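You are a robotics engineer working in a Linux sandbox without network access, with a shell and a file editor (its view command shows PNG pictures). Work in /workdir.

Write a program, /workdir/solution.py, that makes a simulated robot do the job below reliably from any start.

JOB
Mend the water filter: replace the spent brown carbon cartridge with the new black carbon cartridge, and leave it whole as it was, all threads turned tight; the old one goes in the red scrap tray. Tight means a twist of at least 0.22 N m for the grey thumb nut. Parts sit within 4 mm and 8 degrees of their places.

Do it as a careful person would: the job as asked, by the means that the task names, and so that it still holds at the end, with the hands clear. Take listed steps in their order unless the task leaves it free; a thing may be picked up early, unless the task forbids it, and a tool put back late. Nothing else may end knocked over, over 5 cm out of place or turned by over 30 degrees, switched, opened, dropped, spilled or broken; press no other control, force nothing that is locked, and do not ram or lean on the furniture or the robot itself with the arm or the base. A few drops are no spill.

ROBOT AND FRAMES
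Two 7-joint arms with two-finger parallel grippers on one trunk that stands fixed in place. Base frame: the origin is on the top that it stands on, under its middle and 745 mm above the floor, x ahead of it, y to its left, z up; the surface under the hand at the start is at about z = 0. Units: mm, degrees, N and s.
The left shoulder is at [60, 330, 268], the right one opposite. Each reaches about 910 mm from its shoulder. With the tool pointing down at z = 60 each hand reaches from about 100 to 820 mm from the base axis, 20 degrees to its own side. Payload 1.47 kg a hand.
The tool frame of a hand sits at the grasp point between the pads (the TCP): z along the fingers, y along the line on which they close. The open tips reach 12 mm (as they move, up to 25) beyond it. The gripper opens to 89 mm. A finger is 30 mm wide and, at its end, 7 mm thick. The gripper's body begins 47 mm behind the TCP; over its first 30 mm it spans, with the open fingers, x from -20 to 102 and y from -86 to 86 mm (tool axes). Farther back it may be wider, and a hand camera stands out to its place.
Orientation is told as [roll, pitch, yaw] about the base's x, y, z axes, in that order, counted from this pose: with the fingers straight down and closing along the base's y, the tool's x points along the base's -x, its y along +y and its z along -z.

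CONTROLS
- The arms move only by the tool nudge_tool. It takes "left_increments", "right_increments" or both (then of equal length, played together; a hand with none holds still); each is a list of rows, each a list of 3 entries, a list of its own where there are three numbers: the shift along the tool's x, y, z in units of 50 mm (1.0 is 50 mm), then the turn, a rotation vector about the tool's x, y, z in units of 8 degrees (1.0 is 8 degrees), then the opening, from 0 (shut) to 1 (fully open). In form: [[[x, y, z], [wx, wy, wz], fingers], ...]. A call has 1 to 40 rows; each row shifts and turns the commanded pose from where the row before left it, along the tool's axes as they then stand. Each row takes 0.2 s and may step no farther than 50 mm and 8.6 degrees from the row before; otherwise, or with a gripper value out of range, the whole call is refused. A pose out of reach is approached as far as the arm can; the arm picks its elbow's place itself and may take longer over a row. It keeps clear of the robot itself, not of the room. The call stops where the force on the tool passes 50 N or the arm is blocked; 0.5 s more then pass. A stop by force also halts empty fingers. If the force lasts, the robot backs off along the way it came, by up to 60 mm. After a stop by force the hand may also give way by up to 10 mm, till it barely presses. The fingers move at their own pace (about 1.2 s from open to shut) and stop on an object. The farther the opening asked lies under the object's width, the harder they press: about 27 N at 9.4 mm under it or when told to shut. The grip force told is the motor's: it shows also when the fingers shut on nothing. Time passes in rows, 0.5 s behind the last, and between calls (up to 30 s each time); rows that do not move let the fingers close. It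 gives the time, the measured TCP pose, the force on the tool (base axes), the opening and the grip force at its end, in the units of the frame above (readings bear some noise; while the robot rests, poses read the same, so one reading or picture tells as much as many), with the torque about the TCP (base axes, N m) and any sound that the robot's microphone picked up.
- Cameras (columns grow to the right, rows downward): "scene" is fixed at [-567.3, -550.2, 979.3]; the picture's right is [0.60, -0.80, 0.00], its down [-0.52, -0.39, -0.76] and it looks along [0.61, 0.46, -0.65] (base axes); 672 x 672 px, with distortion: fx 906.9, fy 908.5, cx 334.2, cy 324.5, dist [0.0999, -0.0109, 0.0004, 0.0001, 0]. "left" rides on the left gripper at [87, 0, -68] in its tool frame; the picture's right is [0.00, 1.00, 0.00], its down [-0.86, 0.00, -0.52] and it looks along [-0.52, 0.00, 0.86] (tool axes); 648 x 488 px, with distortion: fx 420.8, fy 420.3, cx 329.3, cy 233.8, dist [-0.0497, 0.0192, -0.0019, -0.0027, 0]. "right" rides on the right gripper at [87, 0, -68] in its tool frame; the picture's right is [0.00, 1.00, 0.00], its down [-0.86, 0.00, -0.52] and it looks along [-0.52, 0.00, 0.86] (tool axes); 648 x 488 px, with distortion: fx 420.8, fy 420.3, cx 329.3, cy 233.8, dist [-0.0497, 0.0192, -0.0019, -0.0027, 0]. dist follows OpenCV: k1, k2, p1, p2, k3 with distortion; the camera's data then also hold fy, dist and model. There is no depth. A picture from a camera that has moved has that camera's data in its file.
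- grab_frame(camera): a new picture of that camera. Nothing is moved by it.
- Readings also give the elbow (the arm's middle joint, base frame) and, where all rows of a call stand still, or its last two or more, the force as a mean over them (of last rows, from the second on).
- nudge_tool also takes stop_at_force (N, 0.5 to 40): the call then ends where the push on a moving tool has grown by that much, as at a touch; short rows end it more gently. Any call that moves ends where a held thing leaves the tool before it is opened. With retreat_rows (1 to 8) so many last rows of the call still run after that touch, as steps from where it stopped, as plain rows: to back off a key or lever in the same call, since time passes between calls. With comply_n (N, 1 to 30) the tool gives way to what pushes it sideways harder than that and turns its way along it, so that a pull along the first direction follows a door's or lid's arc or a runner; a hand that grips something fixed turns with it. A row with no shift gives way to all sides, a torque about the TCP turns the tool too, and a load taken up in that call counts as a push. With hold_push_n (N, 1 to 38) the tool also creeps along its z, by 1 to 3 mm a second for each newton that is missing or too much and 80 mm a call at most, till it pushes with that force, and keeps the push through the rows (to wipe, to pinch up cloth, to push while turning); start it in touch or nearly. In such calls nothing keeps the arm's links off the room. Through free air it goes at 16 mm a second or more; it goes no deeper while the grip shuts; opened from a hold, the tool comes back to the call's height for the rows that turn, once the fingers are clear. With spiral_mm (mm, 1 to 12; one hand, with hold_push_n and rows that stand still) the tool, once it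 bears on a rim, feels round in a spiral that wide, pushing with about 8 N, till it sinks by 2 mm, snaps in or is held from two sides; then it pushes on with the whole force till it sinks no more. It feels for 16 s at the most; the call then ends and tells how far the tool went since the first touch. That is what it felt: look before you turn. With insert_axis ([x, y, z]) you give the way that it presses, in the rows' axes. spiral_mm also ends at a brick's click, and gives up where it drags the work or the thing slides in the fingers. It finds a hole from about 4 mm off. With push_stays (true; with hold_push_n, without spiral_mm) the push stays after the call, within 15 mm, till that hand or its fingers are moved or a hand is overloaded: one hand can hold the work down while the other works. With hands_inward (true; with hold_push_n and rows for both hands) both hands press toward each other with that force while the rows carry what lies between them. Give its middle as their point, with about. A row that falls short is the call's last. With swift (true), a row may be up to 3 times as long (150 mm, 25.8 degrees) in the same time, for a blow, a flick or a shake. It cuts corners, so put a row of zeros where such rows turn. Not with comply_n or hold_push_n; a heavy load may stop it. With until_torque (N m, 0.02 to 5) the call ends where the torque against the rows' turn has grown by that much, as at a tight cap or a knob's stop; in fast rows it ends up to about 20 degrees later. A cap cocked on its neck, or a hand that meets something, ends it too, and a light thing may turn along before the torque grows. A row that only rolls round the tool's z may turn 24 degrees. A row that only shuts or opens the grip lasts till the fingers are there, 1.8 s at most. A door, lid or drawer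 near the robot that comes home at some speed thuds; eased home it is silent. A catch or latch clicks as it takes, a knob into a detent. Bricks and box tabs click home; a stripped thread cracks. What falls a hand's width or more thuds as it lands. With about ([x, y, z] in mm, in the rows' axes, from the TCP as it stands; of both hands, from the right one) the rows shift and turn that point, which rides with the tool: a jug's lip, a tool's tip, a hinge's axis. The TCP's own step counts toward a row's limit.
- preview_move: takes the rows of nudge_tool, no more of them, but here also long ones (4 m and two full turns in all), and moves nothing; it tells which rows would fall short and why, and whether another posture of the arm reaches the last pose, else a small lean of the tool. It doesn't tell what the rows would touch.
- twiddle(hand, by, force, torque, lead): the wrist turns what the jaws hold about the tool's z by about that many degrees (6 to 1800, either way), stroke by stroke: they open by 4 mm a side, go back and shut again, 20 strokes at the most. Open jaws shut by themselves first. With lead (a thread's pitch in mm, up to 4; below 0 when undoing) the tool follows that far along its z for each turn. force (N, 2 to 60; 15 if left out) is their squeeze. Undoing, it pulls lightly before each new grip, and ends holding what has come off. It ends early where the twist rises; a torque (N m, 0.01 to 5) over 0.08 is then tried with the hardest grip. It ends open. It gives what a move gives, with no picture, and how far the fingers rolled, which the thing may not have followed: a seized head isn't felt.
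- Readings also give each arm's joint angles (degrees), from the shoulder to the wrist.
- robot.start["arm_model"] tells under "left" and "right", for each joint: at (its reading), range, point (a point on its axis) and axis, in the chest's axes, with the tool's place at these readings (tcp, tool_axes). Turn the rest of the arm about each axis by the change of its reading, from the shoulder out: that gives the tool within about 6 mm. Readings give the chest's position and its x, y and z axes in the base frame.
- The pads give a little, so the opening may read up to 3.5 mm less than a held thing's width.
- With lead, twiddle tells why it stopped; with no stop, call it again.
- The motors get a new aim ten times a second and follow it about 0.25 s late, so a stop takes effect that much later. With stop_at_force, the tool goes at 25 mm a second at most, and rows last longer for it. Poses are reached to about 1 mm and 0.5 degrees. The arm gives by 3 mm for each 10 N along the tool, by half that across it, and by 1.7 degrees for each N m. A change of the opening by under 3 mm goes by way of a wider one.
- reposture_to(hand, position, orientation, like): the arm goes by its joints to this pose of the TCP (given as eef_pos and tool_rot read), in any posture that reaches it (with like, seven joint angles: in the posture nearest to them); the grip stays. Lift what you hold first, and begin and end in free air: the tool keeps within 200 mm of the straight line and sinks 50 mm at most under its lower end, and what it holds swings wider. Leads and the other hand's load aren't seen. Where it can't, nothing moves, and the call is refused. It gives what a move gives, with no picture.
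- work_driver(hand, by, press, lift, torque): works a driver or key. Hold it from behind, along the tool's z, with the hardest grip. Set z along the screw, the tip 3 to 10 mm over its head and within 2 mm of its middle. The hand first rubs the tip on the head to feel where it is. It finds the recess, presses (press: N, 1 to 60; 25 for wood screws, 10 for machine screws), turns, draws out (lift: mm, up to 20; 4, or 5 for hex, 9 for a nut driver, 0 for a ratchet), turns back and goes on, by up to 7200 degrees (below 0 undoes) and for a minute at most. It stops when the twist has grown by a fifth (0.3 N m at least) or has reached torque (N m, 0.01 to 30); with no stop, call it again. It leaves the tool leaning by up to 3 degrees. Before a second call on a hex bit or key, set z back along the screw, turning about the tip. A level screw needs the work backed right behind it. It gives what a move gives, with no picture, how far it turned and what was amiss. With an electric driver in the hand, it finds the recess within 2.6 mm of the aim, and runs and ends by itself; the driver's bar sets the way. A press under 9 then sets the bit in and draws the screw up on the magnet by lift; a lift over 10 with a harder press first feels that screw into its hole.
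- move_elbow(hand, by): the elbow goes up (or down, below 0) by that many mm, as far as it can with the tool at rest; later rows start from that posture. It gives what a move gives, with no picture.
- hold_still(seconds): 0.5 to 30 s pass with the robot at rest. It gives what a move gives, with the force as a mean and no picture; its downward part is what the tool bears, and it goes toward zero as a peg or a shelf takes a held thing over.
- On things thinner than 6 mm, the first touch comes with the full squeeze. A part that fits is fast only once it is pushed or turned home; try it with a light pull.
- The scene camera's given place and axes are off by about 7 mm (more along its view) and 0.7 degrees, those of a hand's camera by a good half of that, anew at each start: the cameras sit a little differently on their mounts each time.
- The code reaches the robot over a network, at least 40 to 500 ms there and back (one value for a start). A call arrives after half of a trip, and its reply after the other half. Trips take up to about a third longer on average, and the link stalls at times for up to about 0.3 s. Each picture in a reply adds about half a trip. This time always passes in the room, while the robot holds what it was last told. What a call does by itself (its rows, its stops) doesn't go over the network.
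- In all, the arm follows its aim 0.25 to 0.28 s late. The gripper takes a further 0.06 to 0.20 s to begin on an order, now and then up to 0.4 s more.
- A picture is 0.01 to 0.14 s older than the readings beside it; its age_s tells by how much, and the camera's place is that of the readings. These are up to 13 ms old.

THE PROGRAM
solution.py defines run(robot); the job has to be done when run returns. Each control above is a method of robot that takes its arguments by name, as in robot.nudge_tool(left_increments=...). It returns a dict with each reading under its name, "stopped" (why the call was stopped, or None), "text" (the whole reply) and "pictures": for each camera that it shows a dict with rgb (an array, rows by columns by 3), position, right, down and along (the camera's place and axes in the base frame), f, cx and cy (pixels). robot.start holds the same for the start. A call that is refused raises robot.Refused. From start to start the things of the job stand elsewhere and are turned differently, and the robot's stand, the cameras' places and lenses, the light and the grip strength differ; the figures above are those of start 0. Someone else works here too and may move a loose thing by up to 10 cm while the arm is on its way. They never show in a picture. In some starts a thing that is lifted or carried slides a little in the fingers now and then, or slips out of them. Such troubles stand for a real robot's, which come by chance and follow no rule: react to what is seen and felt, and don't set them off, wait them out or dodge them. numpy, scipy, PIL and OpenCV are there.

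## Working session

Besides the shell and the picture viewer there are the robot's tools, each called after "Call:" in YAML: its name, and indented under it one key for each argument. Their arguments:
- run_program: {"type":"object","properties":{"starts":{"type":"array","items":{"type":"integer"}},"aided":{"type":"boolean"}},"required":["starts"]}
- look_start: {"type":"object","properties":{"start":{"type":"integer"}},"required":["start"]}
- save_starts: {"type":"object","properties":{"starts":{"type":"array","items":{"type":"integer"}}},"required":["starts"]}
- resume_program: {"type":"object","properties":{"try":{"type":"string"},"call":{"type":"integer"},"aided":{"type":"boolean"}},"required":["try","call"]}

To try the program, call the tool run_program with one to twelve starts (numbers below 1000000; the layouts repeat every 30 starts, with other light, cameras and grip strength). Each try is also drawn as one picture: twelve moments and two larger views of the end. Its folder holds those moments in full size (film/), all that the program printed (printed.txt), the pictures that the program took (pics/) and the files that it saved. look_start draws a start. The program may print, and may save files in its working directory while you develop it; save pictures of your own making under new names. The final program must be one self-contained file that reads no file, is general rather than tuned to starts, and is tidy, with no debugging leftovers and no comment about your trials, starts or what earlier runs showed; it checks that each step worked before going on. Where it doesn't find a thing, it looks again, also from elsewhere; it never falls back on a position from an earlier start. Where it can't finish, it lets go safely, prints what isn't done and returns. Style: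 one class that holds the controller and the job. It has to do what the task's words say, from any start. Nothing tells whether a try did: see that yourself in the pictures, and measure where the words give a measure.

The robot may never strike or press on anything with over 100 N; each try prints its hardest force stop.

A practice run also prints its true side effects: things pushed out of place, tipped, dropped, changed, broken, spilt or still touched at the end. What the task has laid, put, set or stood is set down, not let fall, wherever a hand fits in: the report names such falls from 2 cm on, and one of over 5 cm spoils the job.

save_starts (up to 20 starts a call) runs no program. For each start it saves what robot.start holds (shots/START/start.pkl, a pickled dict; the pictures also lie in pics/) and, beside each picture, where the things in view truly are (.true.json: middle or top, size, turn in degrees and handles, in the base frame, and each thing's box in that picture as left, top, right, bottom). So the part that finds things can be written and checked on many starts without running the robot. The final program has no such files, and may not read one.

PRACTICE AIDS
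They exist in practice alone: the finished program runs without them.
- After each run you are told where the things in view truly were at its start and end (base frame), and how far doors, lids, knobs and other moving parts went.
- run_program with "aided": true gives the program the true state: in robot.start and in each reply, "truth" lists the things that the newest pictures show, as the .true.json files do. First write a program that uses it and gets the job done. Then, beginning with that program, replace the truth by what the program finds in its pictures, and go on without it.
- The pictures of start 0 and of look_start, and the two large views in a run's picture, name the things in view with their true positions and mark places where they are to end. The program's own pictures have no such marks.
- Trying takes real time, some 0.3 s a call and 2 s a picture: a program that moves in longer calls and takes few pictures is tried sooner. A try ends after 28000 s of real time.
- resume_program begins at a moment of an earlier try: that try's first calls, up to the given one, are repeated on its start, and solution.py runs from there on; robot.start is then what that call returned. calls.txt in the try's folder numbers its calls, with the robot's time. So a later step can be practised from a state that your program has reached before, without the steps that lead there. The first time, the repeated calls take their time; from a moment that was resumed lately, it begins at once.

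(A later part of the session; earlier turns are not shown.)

```bash
cd /workdir && sed -n 535,925p main.py
```

```text
    def photo(self):
        self.play(self.still())
        self.check_hold()
        return self.developed(self.robot.grab_frame(camera="right")["pictures"]["right"])

    @staticmethod
    def developed(picture):
        rgb = picture["rgb"].astype(np.float32) / 255
        axes = np.array([picture["right"], picture["down"], picture["along"]], float).T
        return SimpleNamespace(
            soft=cv2.GaussianBlur(np.sqrt(rgb), (0, 0), 0.7),
            hsv=cv2.split(cv2.cvtColor(cv2.GaussianBlur(rgb, (0, 0), 0.9), cv2.COLOR_RGB2HSV)),
            place=np.array(picture["position"], float), axes=Rotation.from_matrix(axes).as_matrix(),
            focal=np.array([picture["f"], picture["fy"]]), centre=np.array([picture["cx"], picture["cy"]]),
            lens=np.array(picture["dist"], float), size=np.array(rgb.shape[1::-1]), colours={})

    def project(self, view, points, mount=None):
        """Pixels of points; mount is the shift and turn by which the camera sits off its given place."""
        mount = self.mount if mount is None else mount
        local = ((points - view.place) @ view.axes - mount[:3]) @ turned(mount[3:])
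        x, y = (np.clip(local[..., k] / np.maximum(local[..., 2], 1.0), -1.5, 1.5) for k in (0, 1))
        k1, k2, p1, p2, k3 = view.lens
        r2 = x * x + y * y
        gain = 1 + r2 * (k1 + r2 * (k2 + r2 * k3))
        bent = [x * gain + 2 * p1 * x * y + p2 * (r2 + 2 * x * x), y * gain + p1 * (r2 + 2 * y * y) + 2 * p2 * x * y]
        return np.stack(bent, -1) * view.focal + view.centre

    @staticmethod
    def in_picture(view, pixels):
        return np.all((pixels > 3) & (pixels < view.size - 4), axis=-1)

    def in_sight(self, view, pixels):
        """Which pixels lie in the picture but not in its lower corners, where the open fingers show."""
        slant = (pixels - view.centre) / view.focal
        return self.in_picture(view, pixels) & ((np.abs(slant[..., 0]) < 0.32) | (slant[..., 1] < 0.15))

    @staticmethod
    def colour(view, name):
        """How well each pixel matches a colour, from 0 to 1. Glare turns warm colours pale and yellowish."""
        if name not in view.colours:
            hue, sat, value = view.hsv
            glare = ramp(value, 0.96, 0.99)
            warm = ramp(hue, 12, 18) * ramp(hue - 24 * glare, 44, 38)
            bleached = warm * glare * ramp(hue, 37, 41) * ramp(sat, 0.08, 0.13)
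            plain = (hue > 15) & (hue < 41) & (sat > 0.26) & (sat < 0.6) & (value > 0.15)
            wood, light = (np.median(sat[plain]), np.median(value[plain])) if plain.any() else (0.38, 0.65)
            richer = sat - wood - 0.1 * ramp(value, light, 0.6 * light)
            woody = ramp(sat / wood + 0.1 * ramp(value, 0.78, 0.88), 0.6, 0.76)
            match = {
                "wood": lambda: np.maximum(warm * woody * ramp(value, 0.1, 0.18), bleached),
                "red": lambda: ramp(np.abs(wrapped(hue - 3)), 14, 10) * ramp(sat, 0.35, 0.5) * ramp(value, 0.1, 0.18),
                "green": lambda: ramp(np.abs(hue - 110), 45, 35) * ramp(sat, 0.08, 0.16) * ramp(value, 0.08, 0.14),
                "yellow": lambda: ramp(hue, 35, 39) * ramp(hue, 68, 60) * ramp(sat, 0.3, 0.42),
                "blue": lambda: ramp(hue, 180, 195) * ramp(hue, 245, 232) * ramp(sat, 0.12, 0.25),
                "white": lambda: ramp(sat, 0.9 * wood, 0.5 * wood) * ramp(value, 0.25, 0.4) * (1 - bleached),
                "grey": lambda: ramp(sat, 0.8 * wood, 0.47 * wood) * ramp(value, 0.08, 0.16) * (1 - bleached),
                "black": lambda: np.maximum(ramp(value, 0.28, 0.16), ramp(sat, 0.28, 0.18) * ramp(value, 0.6, 0.48)),
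                "orange": lambda: warm * ramp(sat, wood + 0.12, wood + 0.35) * ramp(value, 0.2, 0.45),
                "brown": lambda: warm * ramp(richer, 0.03, 0.16) * ramp(sat * value, 0.56, 0.42),
                "any": lambda: np.zeros_like(hue),
            }[name]()
            view.colours[name] = match.astype(np.float32)
        return view.colours[name]

    def cover(self, view, colour, points):
        """The share of a colour at each point, and 0 outside the picture."""
        pixels = self.project(view, points)
        return sample(self.colour(view, colour), pixels) * self.in_picture(view, pixels)

    def outline(self, view, rings, origin, axes, mount, count=64):
        """Points of a round body (in its own frame) along its outline, and the outline's outward normals."""
        circle = toward(np.arange(0.0, 360.0, 3.0))
        points = np.vstack([radius * circle + height * UP for radius, height in rings])
        pixels = self.project(view, origin + points @ axes.T, mount)
        hull = cv2.convexHull(pixels.astype(np.float32), returnPoints=False).ravel()
        hull = np.r_[hull, hull[0]]
        steps = np.diff(pixels[hull], axis=0)
        lengths = np.linalg.norm(steps, axis=1) + 1e-9
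        arc = np.r_[0, np.cumsum(lengths)]
        at = (np.arange(count) + 0.5) * arc[-1] / count
        side = np.searchsorted(arc, at) - 1
        share = ((at - arc[side]) / lengths[side])[:, None]
        normals = steps[side][:, ::-1] * (1, -1) / lengths[side, None]
        return points[hull[side]] * (1 - share) + points[hull[side + 1]] * share, normals

    def edges(self, view, colour, pixels, normals, span):
        """The best edge within span pixels along each normal, and whether there is one."""
        along = np.arange(-span - 2, span + 2.01, 0.5)
        lines = pixels[:, None] + along[:, None] * normals[:, None]
        shades, along = sample(view.soft, lines), along[4:-4]
        slope = np.linalg.norm(shades[:, 2:] - shades[:, :-2], axis=2)[:, 3:-3]
        merit = slope * np.exp(-0.5 * (along / span) ** 2)
        if colour != "any":
            match = sample(self.colour(view, colour), lines)
            merit *= np.clip(match[:, :-8] - match[:, 8:], 0, 1) + 0.15 * match[:, :-8]
        merit = merit[:, 1:-1] * (slope[:, 1:-1] >= np.maximum(slope[:, 2:], slope[:, :-2]))
        line, best = np.arange(len(pixels)), np.argmax(merit, axis=1)
        before, peak, after = (slope[line, best + k] for k in range(3))
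        offset = along[best + 1] + 0.25 * (before - after) / np.minimum(before - 2 * peak + after, -1e-6)
        return pixels + offset[:, None] * normals, (merit[line, best] > 0.004) & self.in_picture(view, pixels)

    def fit(self, sights, model, spread, spans=(5.0, 2.5, 1.2, 0.8)):
        """Fit outlines to edges. sights: pairs of a view and the sections that it shows;
        model(x) gives the body's origin, its axes and the camera's mount; spread is how far each x may be from 0.
        Returns x and the share of each outline that lies on an edge."""
        def misses(x):
            origin, axes, mount = model(x)
            return [np.sum((self.project(view, origin + points @ axes.T, mount) - found) * normals, axis=1)
                    for view, points, normals, found in matches]

        x = np.zeros(len(spread))
        for span in spans:
            origin, axes, mount = model(x)
            matches, shown, scale = [], [], 0.6
            for view, sections in sights:
                for colour, rings in sections:
                    points, normals = self.outline(view, rings, origin, axes, mount)
                    placed = origin + points @ axes.T
                    pixels = self.project(view, placed, mount)
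                    reach = max(3, round(span * view.focal[0] / np.linalg.norm(placed.mean(axis=0) - view.place)))
                    found, good = self.edges(view, colour, pixels, normals, reach)
                    matches.append((view, points[good], normals[good], found[good]))
                    shown.append(max(self.in_picture(view, pixels).sum(), len(pixels) / 2))
                    scale = max(scale, reach / 5)
            x = least_squares(lambda x: np.concatenate(misses(x) + [x / spread]), x,
                              loss="cauchy", f_scale=scale, max_nfev=12).x
        return x, np.array([np.sum(np.abs(miss) < 1.5) for miss in misses(x)]) / shown

    def contrast(self, view, sections, places):
        """How much more a body at each place would have its colour inside its outline than around it."""
        away = (places - view.place) * (1, 1, 0)
        away /= np.linalg.norm(away, axis=1, keepdims=True) + 1e-9
        frames = np.stack([away, np.cross(UP, away), np.broadcast_to(UP, away.shape)], axis=1)
        far = toward(np.linspace(-90.0, 90.0, 7))
        total = 0
        for colour, rings in sections:
            radius, low, high = max(r for r, _ in rings), rings[0][1], rings[-1][1]
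            inner = np.vstack([0.8 * radius * far + (high - 1) * UP, -0.85 * radius * far + (low + 2) * UP])
            outer = np.vstack([(radius + 4) * far + (high + 2) * UP, -(radius + 4) * far + (low - 2) * UP])
            inside, around = (self.cover(view, colour, places[:, None] + ring @ frames) for ring in (inner, outer))
            total = total + inside.mean(axis=1) - around.mean(axis=1)
        return total / len(sections)

    def sharpness(self, view, sections, placings):
        """How well a body's outlines lie on edges, from 0 to 1, for each of its placings (origin, axes)."""
        origins, frames = (np.array(column) for column in zip(*placings))
        total = 0
        for _, rings in sections:
            points, normals = self.outline(view, rings, *placings[len(placings) // 2], self.mount)
            pixels = self.project(view, origins[:, None] + points @ frames.transpose(0, 2, 1))
            step = sample(view.soft, pixels + 1.5 * normals) - sample(view.soft, pixels - 1.5 * normals)
            total = total + (np.tanh(np.linalg.norm(step, axis=-1) / 0.08) * self.in_picture(view, pixels)).mean(axis=1)
        return total / len(sections)

    def locate(self, view, sections, guess, radius, sure=0.7, taken=None):
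        """Where a body stands upright within a radius of a guess, off the taken cells, with outlines
        at least so sharp; None if the picture doesn't show it."""
        coloured = [section for section in sections if section[0] != "any"]
        places = guess + square(radius, 2.0 if radius < 60 else 4.0)
        places = places[self.in_picture(view, self.project(view, places + sections[0][1][-1][1] * UP))]
        if taken is not None:
            places = places[~lookup(taken, places)]
        if not len(places):
            return None
        scores = np.concatenate([self.contrast(view, coloured, places[k:k + 20000])
                                 for k in range(0, len(places), 20000)])
        starts = [guess]
        while len(starts) < 6 and scores.max() > 0.1:
            starts.append(places[np.argmax(scores)])
            scores[np.linalg.norm(places - starts[-1], axis=1) < 12] = 0
        best, best_merit = None, sure + 0.38
        for start in starts:
            near = start + square(8, 1.0)
            start = near[np.argmax(self.sharpness(view, sections, [(place, LEVEL) for place in near]))]
            x, _ = self.fit([(view, sections)], lambda x: (start + np.r_[x, 0], LEVEL, self.mount),
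                            np.array([2.0, 2.0]), (1.2, 0.8))
            place = start + np.r_[x, 0]
            sharp = self.sharpness(view, sections, [(place, LEVEL)])[0]
            merit = sharp + self.contrast(view, coloured, place[None])[0]
            if sharp > sure and merit > best_merit:
                best, best_merit = place, merit
        return best

    @staticmethod
    def sections(name, lift=0.0):
        """The outlines by which a part is known: its coloured body first, then the circles on its top."""
        spec = PARTS[name]
        return [(colour, [(radius, height + lift) for radius, height in rings])
                for colour, rings in [(spec.colour, spec.rings)] + [("any", [mark]) for mark in spec.marks]]

    def filter_sections(self):
        """The outlines by which the filter is known, as far as it is built up."""
        names = [name for name in ("cap", "housing") if name in self.stack] or self.stack[-1:]
        return [self.sections(name, self.seats[name])[0] for name in names] + [BASE]

    def bare_rod(self):
        top = PARTS[self.stack[-1]]
        return "any", [(4.0, top.seat + top.height), (4.0, ROD_TOP)]

    def find_filter(self, view, radius=130):
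        axis = self.locate(view, self.filter_sections(), self.axis, radius, sure=0.58)
        if axis is not None and "nut" not in self.stack:
            x, _ = self.fit([(view, [BASE, self.bare_rod()])], lambda x: (axis + np.r_[x, 0], LEVEL, self.mount),
                            np.array([2.0, 2.0]), (2.0, 1.2, 0.8))
            axis = axis + np.r_[x, 0]
        return axis

    def find_part(self, view, name, guess, radius):
        """Where a part stands: on the filter, or else on the table or in a tray."""
        if name in self.stack:
            place = self.locate(view, self.sections(name), guess, radius)
            return None if place is None else self.gauge(view, name, place)
        relief = self.relief(name)
        taken = (relief > self.ground) & (relief > 30)
        for floor in sorted((0.0, TRAY_FLOOR), key=lambda floor: abs(floor - guess[2])):
            place = self.locate(view, self.sections(name), np.r_[guess[:2], floor], radius, taken=taken)
            if place is not None:
                tray = max(self.around(view, colour, name, place) for colour in ("red", "green"))
                if (tray > 0.5) == (floor > 0):
                    return place
        return None

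    def gauge(self, view, name, place):
        """Move a sighting along the line of sight where the part's size shows it to sit at another height."""
        sections, ray = self.sections(name), (view.place - place) / (view.place - place)[2]
        ways = []
        for climb in np.arange(max(PARTS[name].seat - place[2] - 3, -12.0), 12.5):
            near = place + climb * ray + square(4, 0.5)
            sharp = self.sharpness(view, sections, [(other, LEVEL) for other in near])
            ways.append((sharp.max() + 0.02, place) if abs(climb) < 4 else (sharp.max(), near[np.argmax(sharp)]))
        return best_first(ways)[0][1]

    def around(self, view, colour, name, place):
        """The share of a colour on the ground just before a part at a place, as the camera sees it."""
        arc = toward(bearing(view.place - place) + np.arange(-80.0, 81.0, 10.0))
        return self.cover(view, colour, place + np.stack([(PARTS[name].radius + gap) * arc for gap in (3, 6)])).mean()

    def tray_in(self, view, colour):
        """The corners of the tray of that colour, if the picture shows all of it."""
        mask = self.cover(view, colour, np.dstack([GRID, np.full(GRID.shape[:2], 10.0)])) > 0.5
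        mask = cv2.morphologyEx(mask.astype(np.uint8), cv2.MORPH_CLOSE, disc(8))
        for contour in cv2.findContours(mask, cv2.RETR_EXTERNAL, cv2.CHAIN_APPROX_SIMPLE)[0]:
            box = cv2.minAreaRect(contour)
            if all(abs(side * CELL - 128) < 14 for side in box[1]):
                return CORNER + CELL * cv2.boxPoints(box)[:, ::-1]
        return None

    def find_tray(self, view):
        corners = self.tray_in(view, "red")
        return None if corners is None else np.r_[corners.mean(axis=0), TRAY_FLOOR]

    def find_spout(self, views):
        """The direction of the spout: where its bend lies on edges in all views."""
        directions = np.arange(-180.0, 180.0, 3.0)
        bend = np.array([(65, z) for z in range(60, 101, 8)] + [(r, 108) for r in range(70, 100, 4)], float)
        points = self.axis + toward(directions)[:, None] * bend[:, :1] + bend[:, 1:] * UP
        strength = []
        for view in views:
            slope = np.hypot(*(np.linalg.norm(cv2.Sobel(view.soft, -1, k, 1 - k), axis=2) for k in (0, 1)))
            pixels = self.project(view, points)
            slope = sample(cv2.GaussianBlur(np.minimum(slope, 0.4), (0, 0), 2), pixels)
            strength.append(np.where(self.in_picture(view, pixels), slope, 0.15))
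        strength = np.median(strength, axis=0)
        return directions[np.argmax(strength.mean(axis=1) + np.percentile(strength, 20, axis=1))]

    def chart_ground(self, views):
        """Bare wood is free, trays are low, the leaflet ahead rises from its front edge, the rest is tall."""
        table = np.dstack([GRID, np.zeros(GRID.shape[:2])])
        free, trays = np.zeros((2,) + GRID.shape[:2], np.uint8)
        for view in views:
            free |= self.cover(view, "wood", table) > 0.5
            for colour in ("red", "green"):
                patch = (self.cover(view, colour, table + 10 * UP) > 0.5).astype(np.uint8)
                for contour in cv2.findContours(patch, cv2.RETR_EXTERNAL, cv2.CHAIN_APPROX_SIMPLE)[0]:
                    if 3000 < cv2.contourArea(contour) * CELL ** 2 < 22000:
                        cv2.fillConvexPoly(trays, cv2.convexHull(contour), 1)
        free = cv2.morphologyEx(free | trays, cv2.MORPH_OPEN, disc(8))
        for place, radius in [(self.axis, 80)] + [(p, PARTS[n].radius + 14) for n, p in self.lying.items()]:
            free |= within(place, radius)
        free = cv2.morphologyEx(free, cv2.MORPH_CLOSE, disc(14))
        _, labels, sizes, _ = cv2.connectedComponentsWithStats(1 - free)
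        blocked = (free == 0) & (sizes[labels, cv2.CC_STAT_AREA] * CELL ** 2 > 8000)
        behind = np.cumsum(np.cumsum(blocked & (GRID[..., 0] > 280), axis=0) > 0, axis=0) * CELL
        ground = np.where(blocked, UNSEEN_HEIGHT, TRAY_RIM * trays)
        ground[blocked & (within(SHOULDER, 110) | within(np.array([-100.0, -100.0]), 260))] = 16
        self.ground = np.where(behind > 0, np.minimum(20 + 2.4 * behind, UNSEEN_HEIGHT), ground).astype(np.float32)

    def look_over(self, place, height, aside=0.0):
        """Bring the hand to where its camera looks down on a place, its heading changed by aside at least."""
        shape, relief = self.hand_shape(FULL_OPENING), self.relief()
        chart = cv2.dilate(relief, disc(20))
        choices = []
        for heading in bearing(place[:2] - SHOULDER) + np.arange(-90.0, 91.0, 30.0):
            change = abs(heading - self.pose[3])
            for back, lean in ((0, 0), (45, 0), (90, 0), (135, 0), (0, -31), (-60, -31)):
                pose = np.r_[place[:2] + back * toward(heading)[:2], height + abs(back) / 2, heading, lean]
                extra = max(0.0, self.headroom(pose, shape, chart))
                if change >= aside and self.strain(pose) < 0.8 and extra < 150:
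                    pose += extra * RISE
                    sight = np.linspace(place + 10 * UP, pose[:3] + hand_axes(pose) @ CAMERA, 30)[2:]
                    hidden = np.any(lookup(relief, sight) > sight[:, 2])
                    choices.append((abs(back) - 3 * lean + extra + 0.2 * change + 150 * hidden, pose))
                    break
        choices.sort(key=lambda choice: choice[0])
        return any(self.travel(pose) for _, pose in choices[:3])

    def search(self, finder, place, height, label=None):
        """Look for a thing: first where it should be, then from farther off, then over the whole table.
        A thing with a label has to be found; for another one the result may be None."""
        approaches = [lambda: self.look_over(place, height), lambda: self.look_over(place, height + 90, aside=85)]
        approaches += [lambda pose=pose: self.travel(pose) for pose in SURVEY]
        for approach in approaches:
            if not self.held:
                self.opening = FULL_OPENING
            found = finder(self.photo()) if approach() else None
            if found is not None:
                return found
        if label:
            raise RuntimeError(f"the {label} is not to be found")
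        return None

    def sight_filter(self):
        self.axis = self.search(self.find_filter, self.axis, 250.0, "filter")

    def sight_part(self, name):
        guess = self.lying.pop(name)
        place = self.search(lambda view: self.find_part(view, name, guess, 300), guess, PARTS[name].height + 150.0)
        if place is None:
            self.sight_fallen(name, guess)
        else:
            self.lying[name] = place

    def survey(self):
        views = []
        for pose in SURVEY:
            self.move(pose, **BRISK)
            views.append(self.photo())
        middle = np.array([180.0, -60.0, 0.0])
        lid = self.sections("housing", PARTS["housing"].seat)[:1]
        sightings = (self.locate(view, lid, middle, 300, sure=0.5) for view in views[::-1])
        self.axis = next((axis for axis in sightings if axis is not None), None)
        if self.axis is None:
            self.axis = self.search(lambda view: self.locate(view, lid, middle, 300, sure=0.5), middle, 330.0, "filter")
        self.chart_ground(views)
        close_views = self.calibrate()
        self.spout = self.find_spout(views + close_views)
        self.chart_ground(views)
        trays = [tray for tray in map(self.find_tray, views) if tray is not None]
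        self.tray = trays[-1] if trays else self.search(self.find_tray, middle, 330.0, "red tray")
        sightings = (self.find_part(view, "new", middle, 330) for view in views)
        self.lying["new"] = next((place for place in sightings if place is not None), middle)
        if self.lying["new"] is middle:
            self.sight_part("new")
        self.chart_ground(views)

    def calibrate(self):
        """Find the filter's axis and how the camera sits on the hand, from views all around the filter."""
        for _ in range(3):
            low, high = self.sweep(250.0)
            poses = [np.r_[self.axis[:2], z, low + share * (high - low), lean] for share, z, lean in
                     ((0.9, 320, -8), (0.95, 245, 0), (0.65, 245, 0), (0.5, 225, 22), (0.35, 245, 0), (0.05, 245, 0))]
            views = [self.photo() for pose in poses if self.travel(pose)]
            if len(views) >= 3:
                x, support = self.fit([(view, self.filter_sections()) for view in views],
                                      lambda x: (self.axis + np.r_[x[6:], 0], LEVEL, x[:6]),
                                      np.array([4, 4, 5, 0.5, 0.5, 0.5, 10, 10]), (14, 9, 5, 2.5, 1.2, 0.8, 0.8))
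                lid = support.reshape(len(views), -1)[:, 1]
                if np.median(lid) > 0.6 and lid.min() > 0.2:
                    self.mount, self.axis = x[:6], self.axis + np.r_[x[6:], 0]
                    return views
            self.sight_filter()
        raise RuntimeError("the views of the filter do not agree")

    def sweep(self, height):
        """The widest range of headings through which the upright hand can turn over the filter."""
        chart = cv2.dilate(self.relief("blue"), disc(14))
        shape = self.hand_shape(60)
        headings = bearing(self.axis[:2] - SHOULDER) + np.arange(-135.0, 136.0, 5.0)
        runs = [[]]
        for heading in headings:
            points = self.body(np.r_[self.axis[:2], height, heading, 0], shape)
            if np.all(points[:, 2] > lookup(chart, points) + 5):
                runs[-1].append(heading)
            else:
                runs.append([])
        run = max(runs, key=len)
        if len(run) < 8:
            raise RuntimeError("there is no room to turn the hand over the filter")
        return run[0], run[-1]
```

```bash
cd /workdir && sed -n 925,1265p main.py
```

```text
    def measure_hold(self, view):
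        """See whether the held part has sunk or tipped between the fingers."""
        point, axes = self.measured()
        sections = self.sections(self.held.name)
        foot, grip_axes = self.held.foot, self.held.axes
        pads = np.array([0.0, 0.0, 18.0])

        def slid(x):
            pitch = turned([0, x[1], 0])
            return pads + pitch @ (foot - pads) - x[0] * grip_axes[:, 2], pitch @ grip_axes

        def model(x):
            new_foot, new_axes = slid(x)
            return point + axes @ new_foot, axes @ new_axes, self.mount

        pitches = np.arange(-20.0, 21.0) if PARTS[self.held.name].radius > 20 else np.zeros(1)
        trials = np.stack(np.meshgrid(np.arange(-12.0, 12.5, 0.5), pitches), -1).reshape(-1, 2)
        sharp = self.sharpness(view, sections, [model(x)[:2] for x in trials])
        merit = sharp - 0.006 * np.abs(trials[:, 0]) - 0.003 * np.abs(trials[:, 1])
        if merit.max() > max(0.6, merit[len(merit) // 2] + 0.04):
            self.held.foot, self.held.axes = slid(trials[np.argmax(merit)])

    # ---------------------------------------------------------------- handling

    def carrying_lean(self):
        """The lean at which the held part is upright."""
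        upright = self.held.axes[:, 2]
        return np.degrees(np.arctan2(-upright[0], -upright[2]))

    def carrying_pose(self, place):
        """The pose in which the held part stands upright with its underside at a place."""
        pose = np.r_[place, self.pose[3], self.carrying_lean()]
        pose[:3] -= hand_axes(pose) @ self.held.foot
        return pose

    def foot(self):
        point, axes = self.measured()
        return point + axes @ self.held.foot

    def downward(self):
        """Straight down, in the tool's axes."""
        return (-hand_axes(self.pose)[2]).tolist()

    def feel_down(self, depth, force=4.0):
        """Lower the hand until it touches something; tells whether it did."""
        return not self.move(self.pose - depth * RISE, pace=5.0, stop_at_force=force)

    def rise(self, height):
        """Lift the hand; where the folded arm cannot go straight up, it goes a little outward too."""
        goal = self.pose + height * RISE
        outward = np.r_[toward(bearing(goal[:2] - SHOULDER)), 0, 0]
        if not self.move(goal, pace=10.0) and not self.reading["stopped"]:
            self.move(goal + 12 * outward, pace=20.0)

    def feel_for_bore(self, push, width):
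        """Press the held part down and let it circle until the rod's tip enters it."""
        self.play(self.still(5), hold_push_n=push, spiral_mm=width, insert_axis=self.downward())
        self.pose = np.r_[self.measured()[0], self.pose[3:]]
        self.check_hold()

    def reach_for(self, name, lean):
        """Put the open fingers around an upright part; returns its place, or None if that cannot be done."""
        spec = PARTS[name]
        on_filter, sighted = name in self.stack, False
        for _ in range(5):
            if on_filter:
                self.sight_filter()
            guess = self.axis + self.seats[name] * UP if on_filter else self.lying[name]
            self.opening = max(spec.width + 18, 70.0)
            height = 45.0 if lean else 60.0
            extra = max(0.0, ROD_TOP + 20 - guess[2] - height) if on_filter else 0.0
            ways = [] if name in self.fallen else self.grasps(name, guess, lean, self.charts(name))
            if self.hover(ways, height + extra) is None:
                return None
            if extra:
                self.move(self.pose - extra * RISE)
            place = self.find_part(self.photo(), name, guess, 20)
            if place is None and sighted:
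                place = guess
            if place is None:
                if not on_filter:
                    self.sight_part(name)
                    sighted = np.linalg.norm(self.lying[name] - guess) < 5
                continue
            sighted = False
            if on_filter:
                self.seats[name] = place[2]
            else:
                self.lying[name] = place
            if np.linalg.norm(place - guess) > 8:
                continue
            self.opening = spec.width + 18
            grasp = self.grasp_pose(name, place, *self.pose[3:])
            self.move(grasp + (spec.height - spec.tips + 10) * RISE, pace=15.0)
            if self.settle(grasp):
                return place
        return None

    def settle(self, grasp):
        """Lower the open fingers to a grasp; where they meet something, lift them again and tell so."""
        self.trim()
        if not self.feel_down(self.pose[2] - grasp[2]) or self.pose[2] < grasp[2] + 2:
            self.trim()
            return True
        self.rise(50.0)
        return False

    def squeeze(self, width):
        self.fingers(width - 13)
        return -4.5 < self.width() - width < 2

    @staticmethod
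    def holding(name, origin, frame, width, point, axes):
        """How a part sits in a hand at a point with axes, once the fingers have drawn it to their middle."""
        half = PARTS[name].height / 2 * frame[:, 2]
        foot = axes.T @ (origin + half - point) * (1, 0, 1) - axes.T @ half
        return SimpleNamespace(name=name, width=width, foot=foot, axes=axes.T @ frame)

    def take_hold(self, name, origin, frame, width):
        self.held = self.holding(name, origin, frame, width, *self.measured())
        self.lying.pop(name, None)
        self.fallen.pop(name, None)
        self.seats[name] = PARTS[name].seat
        if name in self.stack:
            self.stack.remove(name)

    def pick(self, name, lean):
        """Take an upright part off the filter or the table; tells whether that was done."""
        spec = PARTS[name]
        on_filter = name in self.stack
        for _ in range(3):
            place = self.reach_for(name, lean)
            if place is None:
                return False
            if self.squeeze(spec.width):
                break
            self.fingers(spec.width + 18)
            self.rise(45.0)
        else:
            return False
        if name == "nut" and on_filter:
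            place = self.unscrew()
        self.take_hold(name, place, turned([0, 0, self.pose[3]]), spec.width)
        if on_filter:
            self.move(self.pose + (ROD_TOP + 14 - place[2]) * RISE, pace=10.0)
        else:
            self.rise(36.0)
        if self.reading["stopped"] or self.foot()[2] < (ROD_TOP if on_filter else TRAY_RIM):
            raise RuntimeError(f"the {spec.label} does not come free")
        return True

    def let_go(self):
        self.held = None
        self.fingers(self.width() + 18)
        self.rise(30.0)

    def set_down(self, place, colour):
        """Stand the held part on a place that has to show a colour; tells whether that was done."""
        name = self.held.name
        if self.hover(self.grasps(name, place, self.carrying_lean(), self.charts()), 40.0) is None:
            return False
        view = self.photo()
        self.measure_hold(view)
        if self.around(view, colour, name, place) < 0.7:
            return False
        self.move(self.carrying_pose(place + 15 * UP), pace=12.0)
        if self.feel_down(25.0) and abs(self.foot()[2] - place[2]) < 6:
            self.lying[name] = np.r_[self.foot()[:2], place[2]]
            self.let_go()
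            return True
        self.rise(40.0)
        return False

    def park(self):
        label = PARTS[self.held.name].label
        if not any(self.set_down(place, "wood") for place in self.parking_places(self.held.name)):
            raise RuntimeError(f"there is no free place for the {label}")
        return True

    def scrap(self):
        """Stand the held cartridge in the red tray and see that it is there."""
        spots = [self.tray] + [self.tray + 20 * toward(angle) for angle in np.arange(0.0, 360.0, 60.0)]
        charts = self.charts()
        merits = [top_merit(self.grasps("old", spot, self.carrying_lean(), charts)) for spot in spots]
        merits[0] += 12
        placed = any(self.set_down(spots[k], "red") for k in np.argsort(merits)[:-3:-1])
        if not placed:
            self.park()
        self.tray = self.search(self.find_tray, self.tray, 210.0, "red tray")
        if placed:
            self.sight_part("old")
        return self.lying["old"][2] > 0 and np.linalg.norm(self.lying["old"] - self.tray) < 45

    def aim_at_rod(self):
        """Bring the held part just over the rod's tip, in line with it; tells whether that was done."""
        name = self.held.name
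        for _ in range(3):
            seat = self.axis + PARTS[name].seat * UP
            ways = self.grasps(name, seat, self.carrying_lean(), self.charts("blue"))
            if self.hover(ways, ROD_TOP + 20 - seat[2]) is None:
                return False
            view = self.photo()
            self.measure_hold(view)
            if self.filter_in_place(view):
                self.move(self.carrying_pose(self.axis + (ROD_TOP + 6) * UP), pace=10.0)
                self.trim()
                return True
            self.sight_filter()
        return False

    def filter_in_place(self, view):
        sections = [self.bare_rod()] if PARTS[self.held.name].lean else [BASE]
        x, support = self.fit([(view, sections)], lambda x: (self.axis + np.r_[x, 0], LEVEL, self.mount),
                              np.array([1.0, 1.0]), (2.0, 1.2, 0.8))
        return support.mean() > 0.25 and np.linalg.norm(x) < 2.5

    def slide_down(self, goal):
        """Lower the held part, which is in line with the rod, until it rests at a height; tells whether it does."""
        entry = ROD_TOP - PARTS[self.held.name].mouth
        if entry < ROD_TOP and not self.feel_down(self.foot()[2] - entry - 6):
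            self.trim()
        for force in (3.5, 4.5, 4.5, 5.0, 6.0, 8.0):
            touched = self.feel_down(self.foot()[2] - goal + 6, force)
            height = self.foot()[2]
            if height < goal + 4:
                return touched
            if abs(height - entry) < 5 and force > 4:
                self.feel_for_bore(6.0, 5.0)
                if self.foot()[2] > entry - 2:
                    break
            else:
                self.move(self.pose + np.r_[self.force()[:2] / 7.0, 1.0, 0, 0])
        return False

    def press_on_cap(self):
        seat = PARTS["cap"].seat
        self.feel_down(self.foot()[2] - seat + 4, 3.0)
        self.feel_for_bore(14.0, 4.0)
        return "snap" in self.reading["text"] or abs(self.foot()[2] - seat) < 2.5

    def install(self):
        """Put the held part in its place on the filter; failing that, set it down to be taken anew."""
        name = self.held.name
        for _ in range(2):
            if not self.aim_at_rod():
                break
            if self.press_on_cap() if name == "cap" else self.slide_down(LOOSE_ON_ROD.get(name, PARTS[name].seat)):
                self.stack.append(name)
                if name == "nut":
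                    self.screw_tight()
                self.let_go()
                return True
            self.move(self.pose + (ROD_TOP + 20 - self.foot()[2]) * RISE, pace=10.0)
        self.park()
        return False

    # ---------------------------------------------------------------- the thumb nut

    def stroke(self, heading, turn=24.0, **options):
        """Turn the gripped nut to a heading, following its thread; returns how far it went."""
        start = self.pose.copy()
        goal = start + (heading - start[3]) * np.array([0, 0, PITCH / 360, 1, 0])
        self.move(goal, turn=turn, **options)
        return abs(self.pose[3] - start[3])

    def regrip_nut(self, heading, lift=0.0):
        self.fingers(PARTS["nut"].width + 11)
        self.move(np.r_[self.pose[:3] + lift * UP, heading, 0.0], turn=24.0)
        if not self.squeeze(PARTS["nut"].width):
            raise RuntimeError("the fingers have lost the thumb nut")

    def nut_holds(self):
        """Whether the thread resists a light pull."""
        self.play(self.still(3))
        before = self.force()[2]
        self.move(self.pose + 2.5 * RISE, self.pose + 2.5 * RISE, self.pose + 2.5 * RISE)
        pull = before - self.force()[2]
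        self.move(self.pose - 2.5 * RISE)
        return pull > 1.8

    def stroke_range(self):
        low, high = self.sweep(self.pose[2])
        ends = []
        for end in (low, high):
            for heading in np.linspace(end, self.pose[3], 12):
                if self.preview([np.r_[self.pose[:3], heading, 0.0]])[0]:
                    break
            ends.append(heading)
        if ends[1] - ends[0] < 30:
            raise RuntimeError("the wrist cannot turn the thumb nut")
        return ends

    def unscrew(self):
        """Undo the gripped nut until it is free of the thread; returns the place of its underside."""
        low, high = self.stroke_range()
        start, height = self.pose[2], self.seats["nut"]
        total = self.stroke(high)
        while height + total * PITCH / 360 < LOOSE_ON_ROD["nut"] or self.nut_holds():
            if total > 2 * THREAD_TURN:
                raise RuntimeError("the thumb nut does not come off")
            self.regrip_nut(low)
            total += max(self.stroke(high), 20.0)
        return np.r_[self.pose[:2], height + self.pose[2] - start]

    def screw_tight(self):
        """Run the held nut down its thread until it is snug, then give it the twist that makes it tight."""
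        lift = self.grasp_pose("nut", self.foot(), 0.0, 0.0)[2] - self.measured()[0][2]
        self.held = None
        low, high = self.stroke_range()
        total, snug = 0.0, 0
        while total < 1.5 * THREAD_TURN and snug < 3:
            brisk = THREAD_TURN - 150 - total
            if brisk > 20:
                total += max(self.stroke(max(low, self.pose[3] - brisk), until_torque=0.15), 5.0)
            else:
                total += max(self.stroke(low, turn=6.0, until_torque=0.1), 5.0)
            if self.reading["stopped"] and total > THREAD_TURN - 400:
                snug += 1
                if self.last_twist(low, high):
                    return
                self.regrip_nut(high)
            elif self.pose[3] < low + 5:
                self.regrip_nut(high, lift)
                lift = 0.0
        raise RuntimeError("the thumb nut does not draw tight")

    def last_twist(self, low, high):
        """Tighten the snug nut; tells whether the twist rose to what is asked."""
        if not low + 45 < self.pose[3] < high - 45:
            self.regrip_nut((low + high) / 2)
        self.reading = self.robot.twiddle(hand="right", by=32.0, torque=TIGHT, lead=PITCH)
        self.pose = self.measured_pose() * (1, 1, 1, 1, 0)
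        self.opening = self.width()
        return "rose to the torque" in self.reading["text"]

    # ---------------------------------------------------------------- fallen parts

    @staticmethod
    def shown(view, name, origin, axes):
        """The outlines of a part in any attitude: its coloured body, and the circles on the face that it shows."""
```

```bash
cd /workdir && sed -n 1262,1640p main.py
```

```text
    @staticmethod
    def shown(view, name, origin, axes):
        """The outlines of a part in any attitude: its coloured body, and the circles on the face that it shows."""
        spec = PARTS[name]
        sections = [(spec.colour, rings) for rings in (spec.rings, spec.neck) if rings]
        facing = axes[:, 2] @ (view.place - origin)
        for height, distance in ((spec.height, facing - spec.height), (spec.mouth, spec.mouth - facing)):
            if distance > 25:
                sections += [("any", [(radius, height)]) for radius, _ in spec.marks]
        return sections

    def likeness(self, view, name, origin, axes, gap=1.5, shifts=np.zeros((1, 2))):
        """How sharp and how well coloured a part's outlines are, from 0 to 2, for each shift in the picture."""
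        sharp, inside, outside = [], [], []
        for colour, rings in self.shown(view, name, origin, axes):
            points, normals = self.outline(view, rings, origin, axes, self.mount, 40)
            pixels = self.project(view, origin + points @ axes.T) + shifts[:, None]
            inner, outer = pixels - gap * normals, pixels + gap * normals
            seen = self.in_sight(view, pixels)
            step = np.linalg.norm(sample(view.soft, inner) - sample(view.soft, outer), axis=-1)
            sharp.append((np.tanh(step / 0.08) * seen).mean(axis=1))
            if colour != "any":
                inside.append((sample(self.colour(view, colour), inner) * seen).mean(axis=1))
                outside.append((sample(self.colour(view, colour), outer) * seen).mean(axis=1))
        return np.mean(sharp, axis=0) + np.mean(inside, axis=0) - np.min(outside, axis=0)

    def unhidden(self, view, points):
        """Which points the camera sees past the fingers and past the things that stand on the table."""
        relief = self.relief()
        chart = cv2.dilate(relief * (relief > self.ground), disc(4))
        rays = (view.place - points) / (view.place - points)[..., 2:]
        passed = (points + climb * rays for climb in np.arange(0.0, ROD_TOP, 8.0))
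        clear = np.all([lookup(chart, point) < point[..., 2] for point in passed], axis=0)
        return clear & self.in_sight(view, self.project(view, points))

    def glimpses(self, view, name, area, floor, count):
        """For each of the strongest patches of a part's colour in an area, the likeliest poses (middle, axes)
        in which it would rest there on a floor."""
        spec = PARTS[name]
        level = np.dstack([GRID, np.full(GRID.shape[:2], floor + (spec.middle + spec.radius) / 2)])
        cover = self.cover(view, spec.colour, level) * self.unhidden(view, level)
        patches = area * np.subtract(*(cv2.GaussianBlur(cover, (0, 0), k * spec.radius / CELL) for k in (0.45, 1.2)))
        attitudes = [tipped(tilt, direction) for tilt in range(0, 91 if spec.reversible else 181, 15)
                     for direction in np.linspace(0, 360, 1 + int(24 * np.sin(np.radians(tilt))), endpoint=False)]
        shifts = square(0.4 * spec.radius, 0.08 * spec.radius)[:, :2]
        for _ in range(count):
            if patches.max() < 0.08:
                return
            spot = level[np.unravel_index(np.argmax(patches), patches.shape)]
            patches[within(spot, 1.3 * spec.radius)] = 0
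            ray, trials = (spot - view.place) / (spot - view.place)[2], []
            for axes in attitudes:
                middle = view.place + ray * (floor + resting(spec, axes) + 1 - view.place[2])
                pixel = (middle - view.place) @ view.axes[:, 2] / view.focal[0]
                merits = self.likeness(view, name, middle - spec.middle * axes[:, 2], axes,
                                       max(0.07 * spec.radius / pixel, 1.5), shifts / pixel)
                shift = view.axes[:, :2] @ shifts[np.argmax(merits)]
                trials.append((merits.max() - 0.12 * unsteadiness(axes), (middle + shift - ray * shift[2], axes)))
            yield [pose for _, pose in best_first(trials)[:5]]

    def best_fit(self, views, name, floor, poses):
        """(likeness, origin, axes) of a part that rests on a floor, fitted to views from rough poses.
        Only the table's height is known well."""
        def model(x):
            frame = axes @ turned(np.r_[x[3:], 0])
            height = floor + resting(spec, frame) + 1 + play * np.tanh(x[2] / play)
            return np.r_[middle[:2] + x[:2], height] - spec.middle * frame[:, 2], frame, self.mount

        spec, play, fits = PARTS[name], 24.0 if floor else 4.0, [(-np.inf, np.zeros(3), LEVEL)]
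        for middle, axes in poses:
            sights = [(view, self.shown(view, name, *model(np.zeros(5))[:2])) for view in views]
            x, _ = self.fit(sights, model, np.array([4, 4, 0.75 * play, 10, 10]), (6.0, 4.0, 2.0, 1.2, 0.8))
            fits.append((np.mean([self.likeness(view, name, *model(x)[:2]) for view in views]), *model(x)[:2]))
        return max(fits, key=lambda fit: fit[0] - 0.12 * unsteadiness(fit[2]))

    def hole_radius(self, views, centre, axes):
        """How wide the hole in the middle of a face looks."""
        radii = np.arange(0.125, 7.0, 0.25)
        points = centre + radii[:, None, None] * toward(np.arange(0.0, 360.0, 15.0)) @ axes.T
        view = max(views, key=lambda view: abs(axes[:, 2] @ (view.place - centre)))
        shades = sample(view.soft, self.project(view, points))
        unlike = np.linalg.norm(shades - shades[-2], axis=-1).mean(axis=1) / np.linalg.norm(shades[-2], axis=-1).mean()
        return 0.25 * ramp(unlike, 0.0, 0.3).sum()

    def inspect(self, name, place, top):
        """The pose (origin, axes) of a part that rests near a place, from two close views; None if they don't
        show it. top: where its top is thought to point, if it lies on its side."""
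        spec, floor, area = PARTS[name], place[2], within(place, 60)
        views = [self.photo() for aside in (0, 55) if self.look_over(place, floor + spec.height + 130.0, aside)]
        rough = [pose for view in views for poses in self.glimpses(view, name, area, floor, 2) for pose in poses]
        likeness, origin, axes = self.best_fit(views, name, floor, rough)
        if likeness < 1.12:
            return None
        upward = axes[2, 2]
        if spec.reversible or name in HOLE_FROM_BELOW and abs(upward) > 0.5:
            face = origin + (upward > 0) * spec.height * axes[:, 2]
            upturned = not spec.reversible and self.hole_radius(views, face, axes) > HOLE_FROM_BELOW[name]
            reverse = upturned == (upward > 0)
        else:
            reverse = top is not None and top @ axes[:, 2] < -0.7 and not spec.neck
        if reverse:
            origin, axes = origin + spec.height * axes[:, 2], axes * (1, -1, -1)
        if abs(upward) > 0.99 and not floor:
            spot = (origin + spec.middle * axes[:, 2]) * (1, 1, 0)
            tray = max(self.around(view, colour, name, spot) for view in views for colour in ("red", "green"))
            axes = LEVEL if axes[2, 2] > 0 else LEVEL_HAND
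            origin = spot + (TRAY_FLOOR * (tray > 0.7) + spec.height * (axes[2, 2] < 0)) * UP
        return origin, axes

    def hunt(self, view, name, guess):
        """(merit, place) of the spots where a view may show a part: on the table, or caught on the filter."""
        spec, last = PARTS[name], PARTS[self.stack[-1]]
        solid = cv2.morphologyEx(np.uint8(self.relief() > 14), cv2.MORPH_OPEN, disc(32))
        perches = [BASE_TOP, last.seat + last.height] + [ROD_TOP - spec.mouth] * (spec.mouth > 0)
        for area, floor, count in [(solid == 0, 0.0, 8)] + [(within(self.axis, 66), floor, 2) for floor in perches]:
            for poses in self.glimpses(view, name, area, floor, count):
                likeness, origin, axes = self.best_fit([view], name, floor, poses)
                place = np.r_[(origin + spec.middle * axes[:, 2])[:2], floor]
                yield likeness - 0.0006 * np.linalg.norm(place - guess), place

    def sight_fallen(self, name, guess, top=None):
        """Find a part that may lie anywhere in any attitude; returns its pose (origin, axes)."""
        def finder(view):
            finds = [(merit - 0.3 * sum(np.linalg.norm(place - other) < 25 for other in inspected), place)
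                     for merit, place in self.hunt(view, name, guess)]
            for merit, place in best_first(finds)[:3]:
                found = self.inspect(name, place, top) if merit > 0.9 else None
                if found:
                    return found
                inspected.append(place)
            return None

        spec, guess, inspected = PARTS[name], guess * (1, 1, 0), []
        self.lying.pop(name, None)
        self.fallen.pop(name, None)
        origin, axes = self.search(finder, guess, max(250.0, ROD_TOP + spec.height), spec.label)
        points = origin + surface(spec) @ axes.T
        self.lying[name] = np.r_[points.mean(axis=0)[:2], points[:, 2].max() - spec.height]
        if axes[2, 2] < 1:
            self.fallen[name] = origin, axes
        return origin, axes

    def tight_charts(self, without):
        """The relief with the trays' rims and floors, widened by small margins."""
        relief = self.relief(without)
        relief[cv2.erode(np.uint8(relief == TRAY_RIM), disc(8)) > 0] = 0
        return {margin: cv2.dilate(relief, disc(margin)) for margin in TIGHT_MARGINS}

    def releases(self, held, shape):
        """(cost, lean) of the ways to let a held part go on the table, by how upright it ends; best first."""
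        spec = PARTS[held.name]
        ups = -np.c_[np.sin(np.radians(LEANS)), 0 * LEANS, np.cos(np.radians(LEANS))]
        clear = (shape @ ups.T).min(axis=0) > (self.load_shape(held) @ ups.T).min(axis=0) + 1.5
        upward = np.clip(ups @ held.axes[:, 2], -1, 1)
        tilts = np.degrees(np.arccos(np.abs(upward) if spec.reversible else upward))
        tipping = np.degrees(np.arctan2(2 * spec.radius, spec.height))
        costs = np.select([tilts < tipping / 2, np.abs(tilts - 90) < min((90 - tipping) / 2 + 1, 16), tilts > 172],
                          [0.3 * tilts, ON_ITS_SIDE + 0.5 * np.abs(tilts - 90), UPSIDE_DOWN], np.inf)
        costs += 0.1 * np.abs(LEANS)
        return sorted((cost, lean) for cost, lean in zip(costs[clear], LEANS[clear]) if cost < np.inf)

    @staticmethod
    def strikes(spec, points):
        """Whether any of some points, given in a part's frame, comes too near it."""
        radius, height = np.hypot(points[:, 0], points[:, 1]), points[:, 2]
        inside = radius < np.interp(height - 2, spec.hull[:, 1], spec.hull[:, 0]) + 3
        return np.any(inside & (height > -2) & (height < spec.height + 2))

    def odd_grasps(self, name, origin, frame, grip):
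        """(merit, pose) of the ways to take a part in any attitude by one of its grips; best first."""
        spec, axis, charts, (width, low, high) = PARTS[name], frame[:, 2], self.tight_charts(name), grip
        shape, shut, tip = self.hand_shape(width + 12), self.hand_shape(width), np.interp(width, *FINGERTIPS)
        floor = (origin + surface(spec) @ frame.T)[:, 2].min().clip(0, None)
        waist = origin + np.arange(low, high + 0.5)[:, None] * axis
        outward, ways = bearing(origin[:2] - SHOULDER), []
        headings = outward + wrapped(bearing(axis) + np.arange(0.0, 360.0, 15.0) - outward)
        for heading, lean in product(headings, LEANS[1::2]):
            axes = hand_axes([0, 0, 0, heading, lean])
            askew = np.linalg.norm(np.cross(axis, axes[:, 1])) if width == spec.height else abs(axis @ axes[:, 1])
            for side, depth in product(range(-15, 16, 5), (2, 4, 6, 9, 13, 18)) if askew < 0.14 else ():
                pose = np.r_[waist.mean(axis=0) - axes @ (side, 0, tip - depth), heading, lean]
                on_pad = (waist - pose[:3]) @ axes
                touch = min(np.sum((np.abs(on_pad[:, 0]) < 13) & (on_pad[:, 2] < tip - 3)), 14)
                if touch < 5 or pose[2] + (shut @ axes[2]).min() < floor + 1.5:
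                    continue
                ease = self.ease(pose, shape, charts)
                if ease is not None and not self.strikes(spec, (pose[:3] + shape @ axes.T - origin) @ frame):
                    merit = ease + touch + min(depth, 9) / 2 - abs(side) / 5 - abs(lean) / 10 - 40 * askew
                    held = self.holding(name, origin, frame, width, pose[:3], axes)
                    ways += [(merit - cost, pose) for cost, _ in self.releases(held, shut)[:1]]
        return best_first(ways)

    def reach_for_fallen(self, name, origin, frame):
        """Bring the hand over the best grasp of a part in any attitude; returns it with its width, or None."""
        options = [(self.odd_grasps(name, origin, frame, grip), grip[0]) for grip in PARTS[name].grips]
        for ways, width in sorted(options, key=lambda option: -top_merit(option[0])):
            self.opening = width + 12
            grasp = self.hover(ways)
            if grasp is not None:
                return grasp, width
        return None

    def lift_fallen(self, name, origin, frame, grasp, width):
        """Grip a part in any attitude and lift it, from under what may overhang it; tells whether that was done."""
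        if not self.settle(grasp):
            return False
        if self.squeeze(width):
            self.take_hold(name, origin, frame, width)
            self.move(self.pose + 14 * RISE, stop_at_force=8.0)
            shape, chart = self.hand_shape(width), cv2.dilate(self.relief(), disc(4))
            exits = (self.pose + np.r_[shift, 0, 0] for shift in sorted(square(64, 8), key=np.linalg.norm))
            if np.linalg.norm((origin - self.axis)[:2]) > 50:
                self.move(next((pose for pose in exits if self.headroom(pose, shape, chart) < 12), self.pose),
                          stop_at_force=5.0)
            if self.move(self.pose + 30 * RISE, stop_at_force=8.0):
                return True
            self.feel_down(45.0)
        self.let_go()
        return False

    def outlook(self, pose):
        """The merit of the best way to take the held part up again, once it is let go at a pose."""
        name, axes = self.held.name, hand_axes(pose)
        origin, frame = pose[:3] + axes @ self.held.foot, axes @ self.held.axes
        return top_merit(self.odd_grasps(name, origin, frame, PARTS[name].grips[0]))

    def lay_down(self):
        """Set the held part on a free place, as upright as the hold allows; returns that place and its top's way."""
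        held, charts, places = self.held, self.tight_charts(None), self.parking_places(self.held.name)
        load = self.load_shape(held)
        shape = np.vstack([self.hand_shape(held.width + 18), load])
        for cost, lean in self.releases(held, self.hand_shape(held.width)) + [(0, self.pose[4])]:
            poses = []
            for place in places:
                for heading in headings_at(place)[::2]:
                    points = load @ hand_axes([0, 0, 0, heading, lean]).T
                    poses.append(np.r_[place[:2] - points.mean(axis=0)[:2], -points[:, 2].min(), heading, lean])
            ways = self.ranked(poses, shape, charts)
            if ON_ITS_SIDE <= cost < UPSIDE_DOWN:
                ways = best_first((merit + self.outlook(pose), pose) for merit, pose in ways[:40])
            pose = self.hover(ways, 40.0)
            if pose is not None:
                self.feel_down(55.0)
                place, top = self.foot(), hand_axes(pose) @ held.axes[:, 2]
                self.let_go()
                return place, top
        raise RuntimeError(f"there is no free place for the {PARTS[held.name].label}")

    def pulls(self, name, origin, frame):
        """The free straight ways along which a part can be drawn, by how well it can then be gripped; best first."""
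        spec, blocked = PARTS[name], self.tight_charts(name)[TIGHT_MARGINS[0]] > 0
        space = cv2.distanceTransform(np.uint8(~blocked), cv2.DIST_L2, 5) * CELL
        centre, ways = origin + spec.height / 2 * frame[:, 2], []
        for length, direction in product((40.0, 75.0, 120.0), np.arange(0.0, 360.0, 20.0)):
            pull = length * toward(direction)
            room = lookup(space, np.linspace(centre, centre + pull, 20))
            if room.min() > min(room[0], spec.radius) - 3:
                hold = max(top_merit(self.odd_grasps(name, origin + pull, frame, grip)) for grip in spec.grips[:2])
                reach = min(np.linalg.norm((centre + pull)[:2] - SHOULDER), 260)
                ways.append((0.5 * hold + min(room[-1], spec.radius + 60) + 0.3 * reach - 0.1 * length, pull))
        return [np.r_[pull, 0, 0] for _, pull in best_first(ways)]

    def drag_out(self, name, origin, frame):
        """Press the shut fingertips on a part that cannot be gripped, and draw it to a roomier place, returned."""
        spec, charts, shape = PARTS[name], self.tight_charts(name), self.hand_shape(0.0)
        points = origin + surface(spec) @ frame.T
        top = points[points[:, 2] > points[:, 2].max() - 1].mean(axis=0)
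        flat = (min(spec.hull[-1, 0], spec.radius) - 2) * (abs(frame[2, 2]) == 1)
        poses = [np.r_[top + shift - hand_axes([0, 0, 0, heading, lean]) @ (15 * np.sign(lean), 0, 25), heading, lean]
                 for shift in square(24, 8) if np.linalg.norm(shift) <= flat
                 for heading in headings_at(top)[::2] for lean in (-40, -20, 0, 20, 35)]
        ways = best_first((ease - abs(pose[4]) / 5 - 0.2 * np.linalg.norm(pose[:2] - top[:2]), pose)
                          for ease, pose in self.ranked(poses, shape, charts))[:60]
        self.opening = 0.0
        for pull in self.pulls(name, origin, frame)[:16]:
            pose = self.hover([way for way in ways if all(self.ease(way[1] + share * pull, shape, charts) is not None
                                                          for share in np.linspace(1, 0, 8, endpoint=False))])
            if pose is not None:
                if self.feel_down(self.pose[2] - pose[2] + 6) and self.pose[2] < pose[2] + 6:
                    self.move(self.pose + pull, pace=5.0, hold_push_n=5.0, insert_axis=self.downward())
                    self.pose = self.measured_pose()
                self.rise(40.0)
                return top + pull[:3]
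        raise RuntimeError(f"the hand cannot get at the {spec.label}")

    def rescue(self, name):
        """Take one step toward having a part stand upright where the hand can get at it."""
        origin, frame = self.fallen.get(name) or self.sight_fallen(name, self.lying[name])
        grasp = self.reach_for_fallen(name, origin, frame) if self.misses < 2 else None
        missed = grasp is not None and not self.lift_fallen(name, origin, frame, *grasp)
        self.misses = self.misses + 1 if missed else 0
        if self.held:
            self.sight_fallen(name, *self.lay_down())
        else:
            self.sight_fallen(name, self.lying[name] if missed else self.drag_out(name, origin, frame), frame[:, 2])

    def recover(self, name):
        """Find a part that has left the fingers: it may have slid back onto the filter."""
        spec, fell = PARTS[name], self.lying.pop(name, self.pose[:3]) * (1, 1, 0)
        self.fingers(spec.width + 18)
        if np.linalg.norm(fell - self.axis) < 50 and self.look_over(self.axis, max(250.0, ROD_TOP + spec.height)):
            view, heights = self.photo(), {spec.seat, LOOSE_ON_ROD.get(name, spec.seat)}
            sightings = (self.locate(view, self.sections(name), self.axis + height * UP, 6) for height in heights)
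            places = [place for place in sightings if place is not None]
            if places:
                self.stack.append(name)
                self.seats[name] = min(places, key=lambda place: np.linalg.norm((place - self.axis)[:2]))[2]
                return
        self.sight_fallen(name, fell)

    # ---------------------------------------------------------------- the job

    def transfer(self, name, deliver):
        """Take a part and deliver it, as often as it takes."""
        spec = PARTS[name]
        for _ in range(14):
            try:
                self.untangle()
                if deliver == self.install and name not in self.fallen:
                    self.sight_filter()
                if self.pick(name, spec.lean if name in self.stack or deliver == self.install else 0.0):
                    if deliver():
                        return
                elif name in self.stack:
                    raise RuntimeError(f"the {spec.label} cannot be taken off the filter")
                else:
                    self.rescue(name)
            except InterruptedError as slip:
                print(slip)
                self.recover(name)
        raise RuntimeError(f"the {spec.label} does not get to its place")

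    def perform(self, name, deliver):
        """Do a step; where it fails, let go, find the part anew and give it one more try."""
        try:
            self.transfer(name, deliver)
        except (RuntimeError, self.robot.Refused) as trouble:
            print(f"Trying again: {trouble}.")
            self.give_up()
            if name not in self.stack:
                self.recover(name)
            self.transfer(name, deliver)

    def steps(self):
        steps = [(f"take off the {PARTS[name].label}", name, self.park) for name in COVERS]
        steps.append(("put the brown cartridge in the red tray", "old", self.scrap))
        return steps + [(f"fit the {PARTS[name].label}", name, self.install) for name in ["new"] + COVERS[::-1]]

    def give_up(self):
        """Set down whatever is held and take the hand away."""
        for measure in (lambda: self.held and self.foot()[2] > ROD_TOP and self.park(),
                        lambda: self.held and self.feel_down(self.foot()[2] + 10), self.let_go):
            try:
                measure()
            except (RuntimeError, InterruptedError, self.robot.Refused) as trouble:
                print(f"While letting go: {trouble}.")

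    def work(self):
        steps = self.steps()
        try:
            self.make_room()
            self.survey()
            while steps:
                self.perform(*steps[0][1:])
                steps.pop(0)
            self.sight_filter()
            print("The filter is mended.")
        except (RuntimeError, self.robot.Refused) as trouble:
            print(f"Stopped: {trouble}. Not done: {'; '.join(step[0] for step in steps) or 'the last look'}.")
            self.give_up()


def run(robot):
    FilterRepair(robot).work()
```

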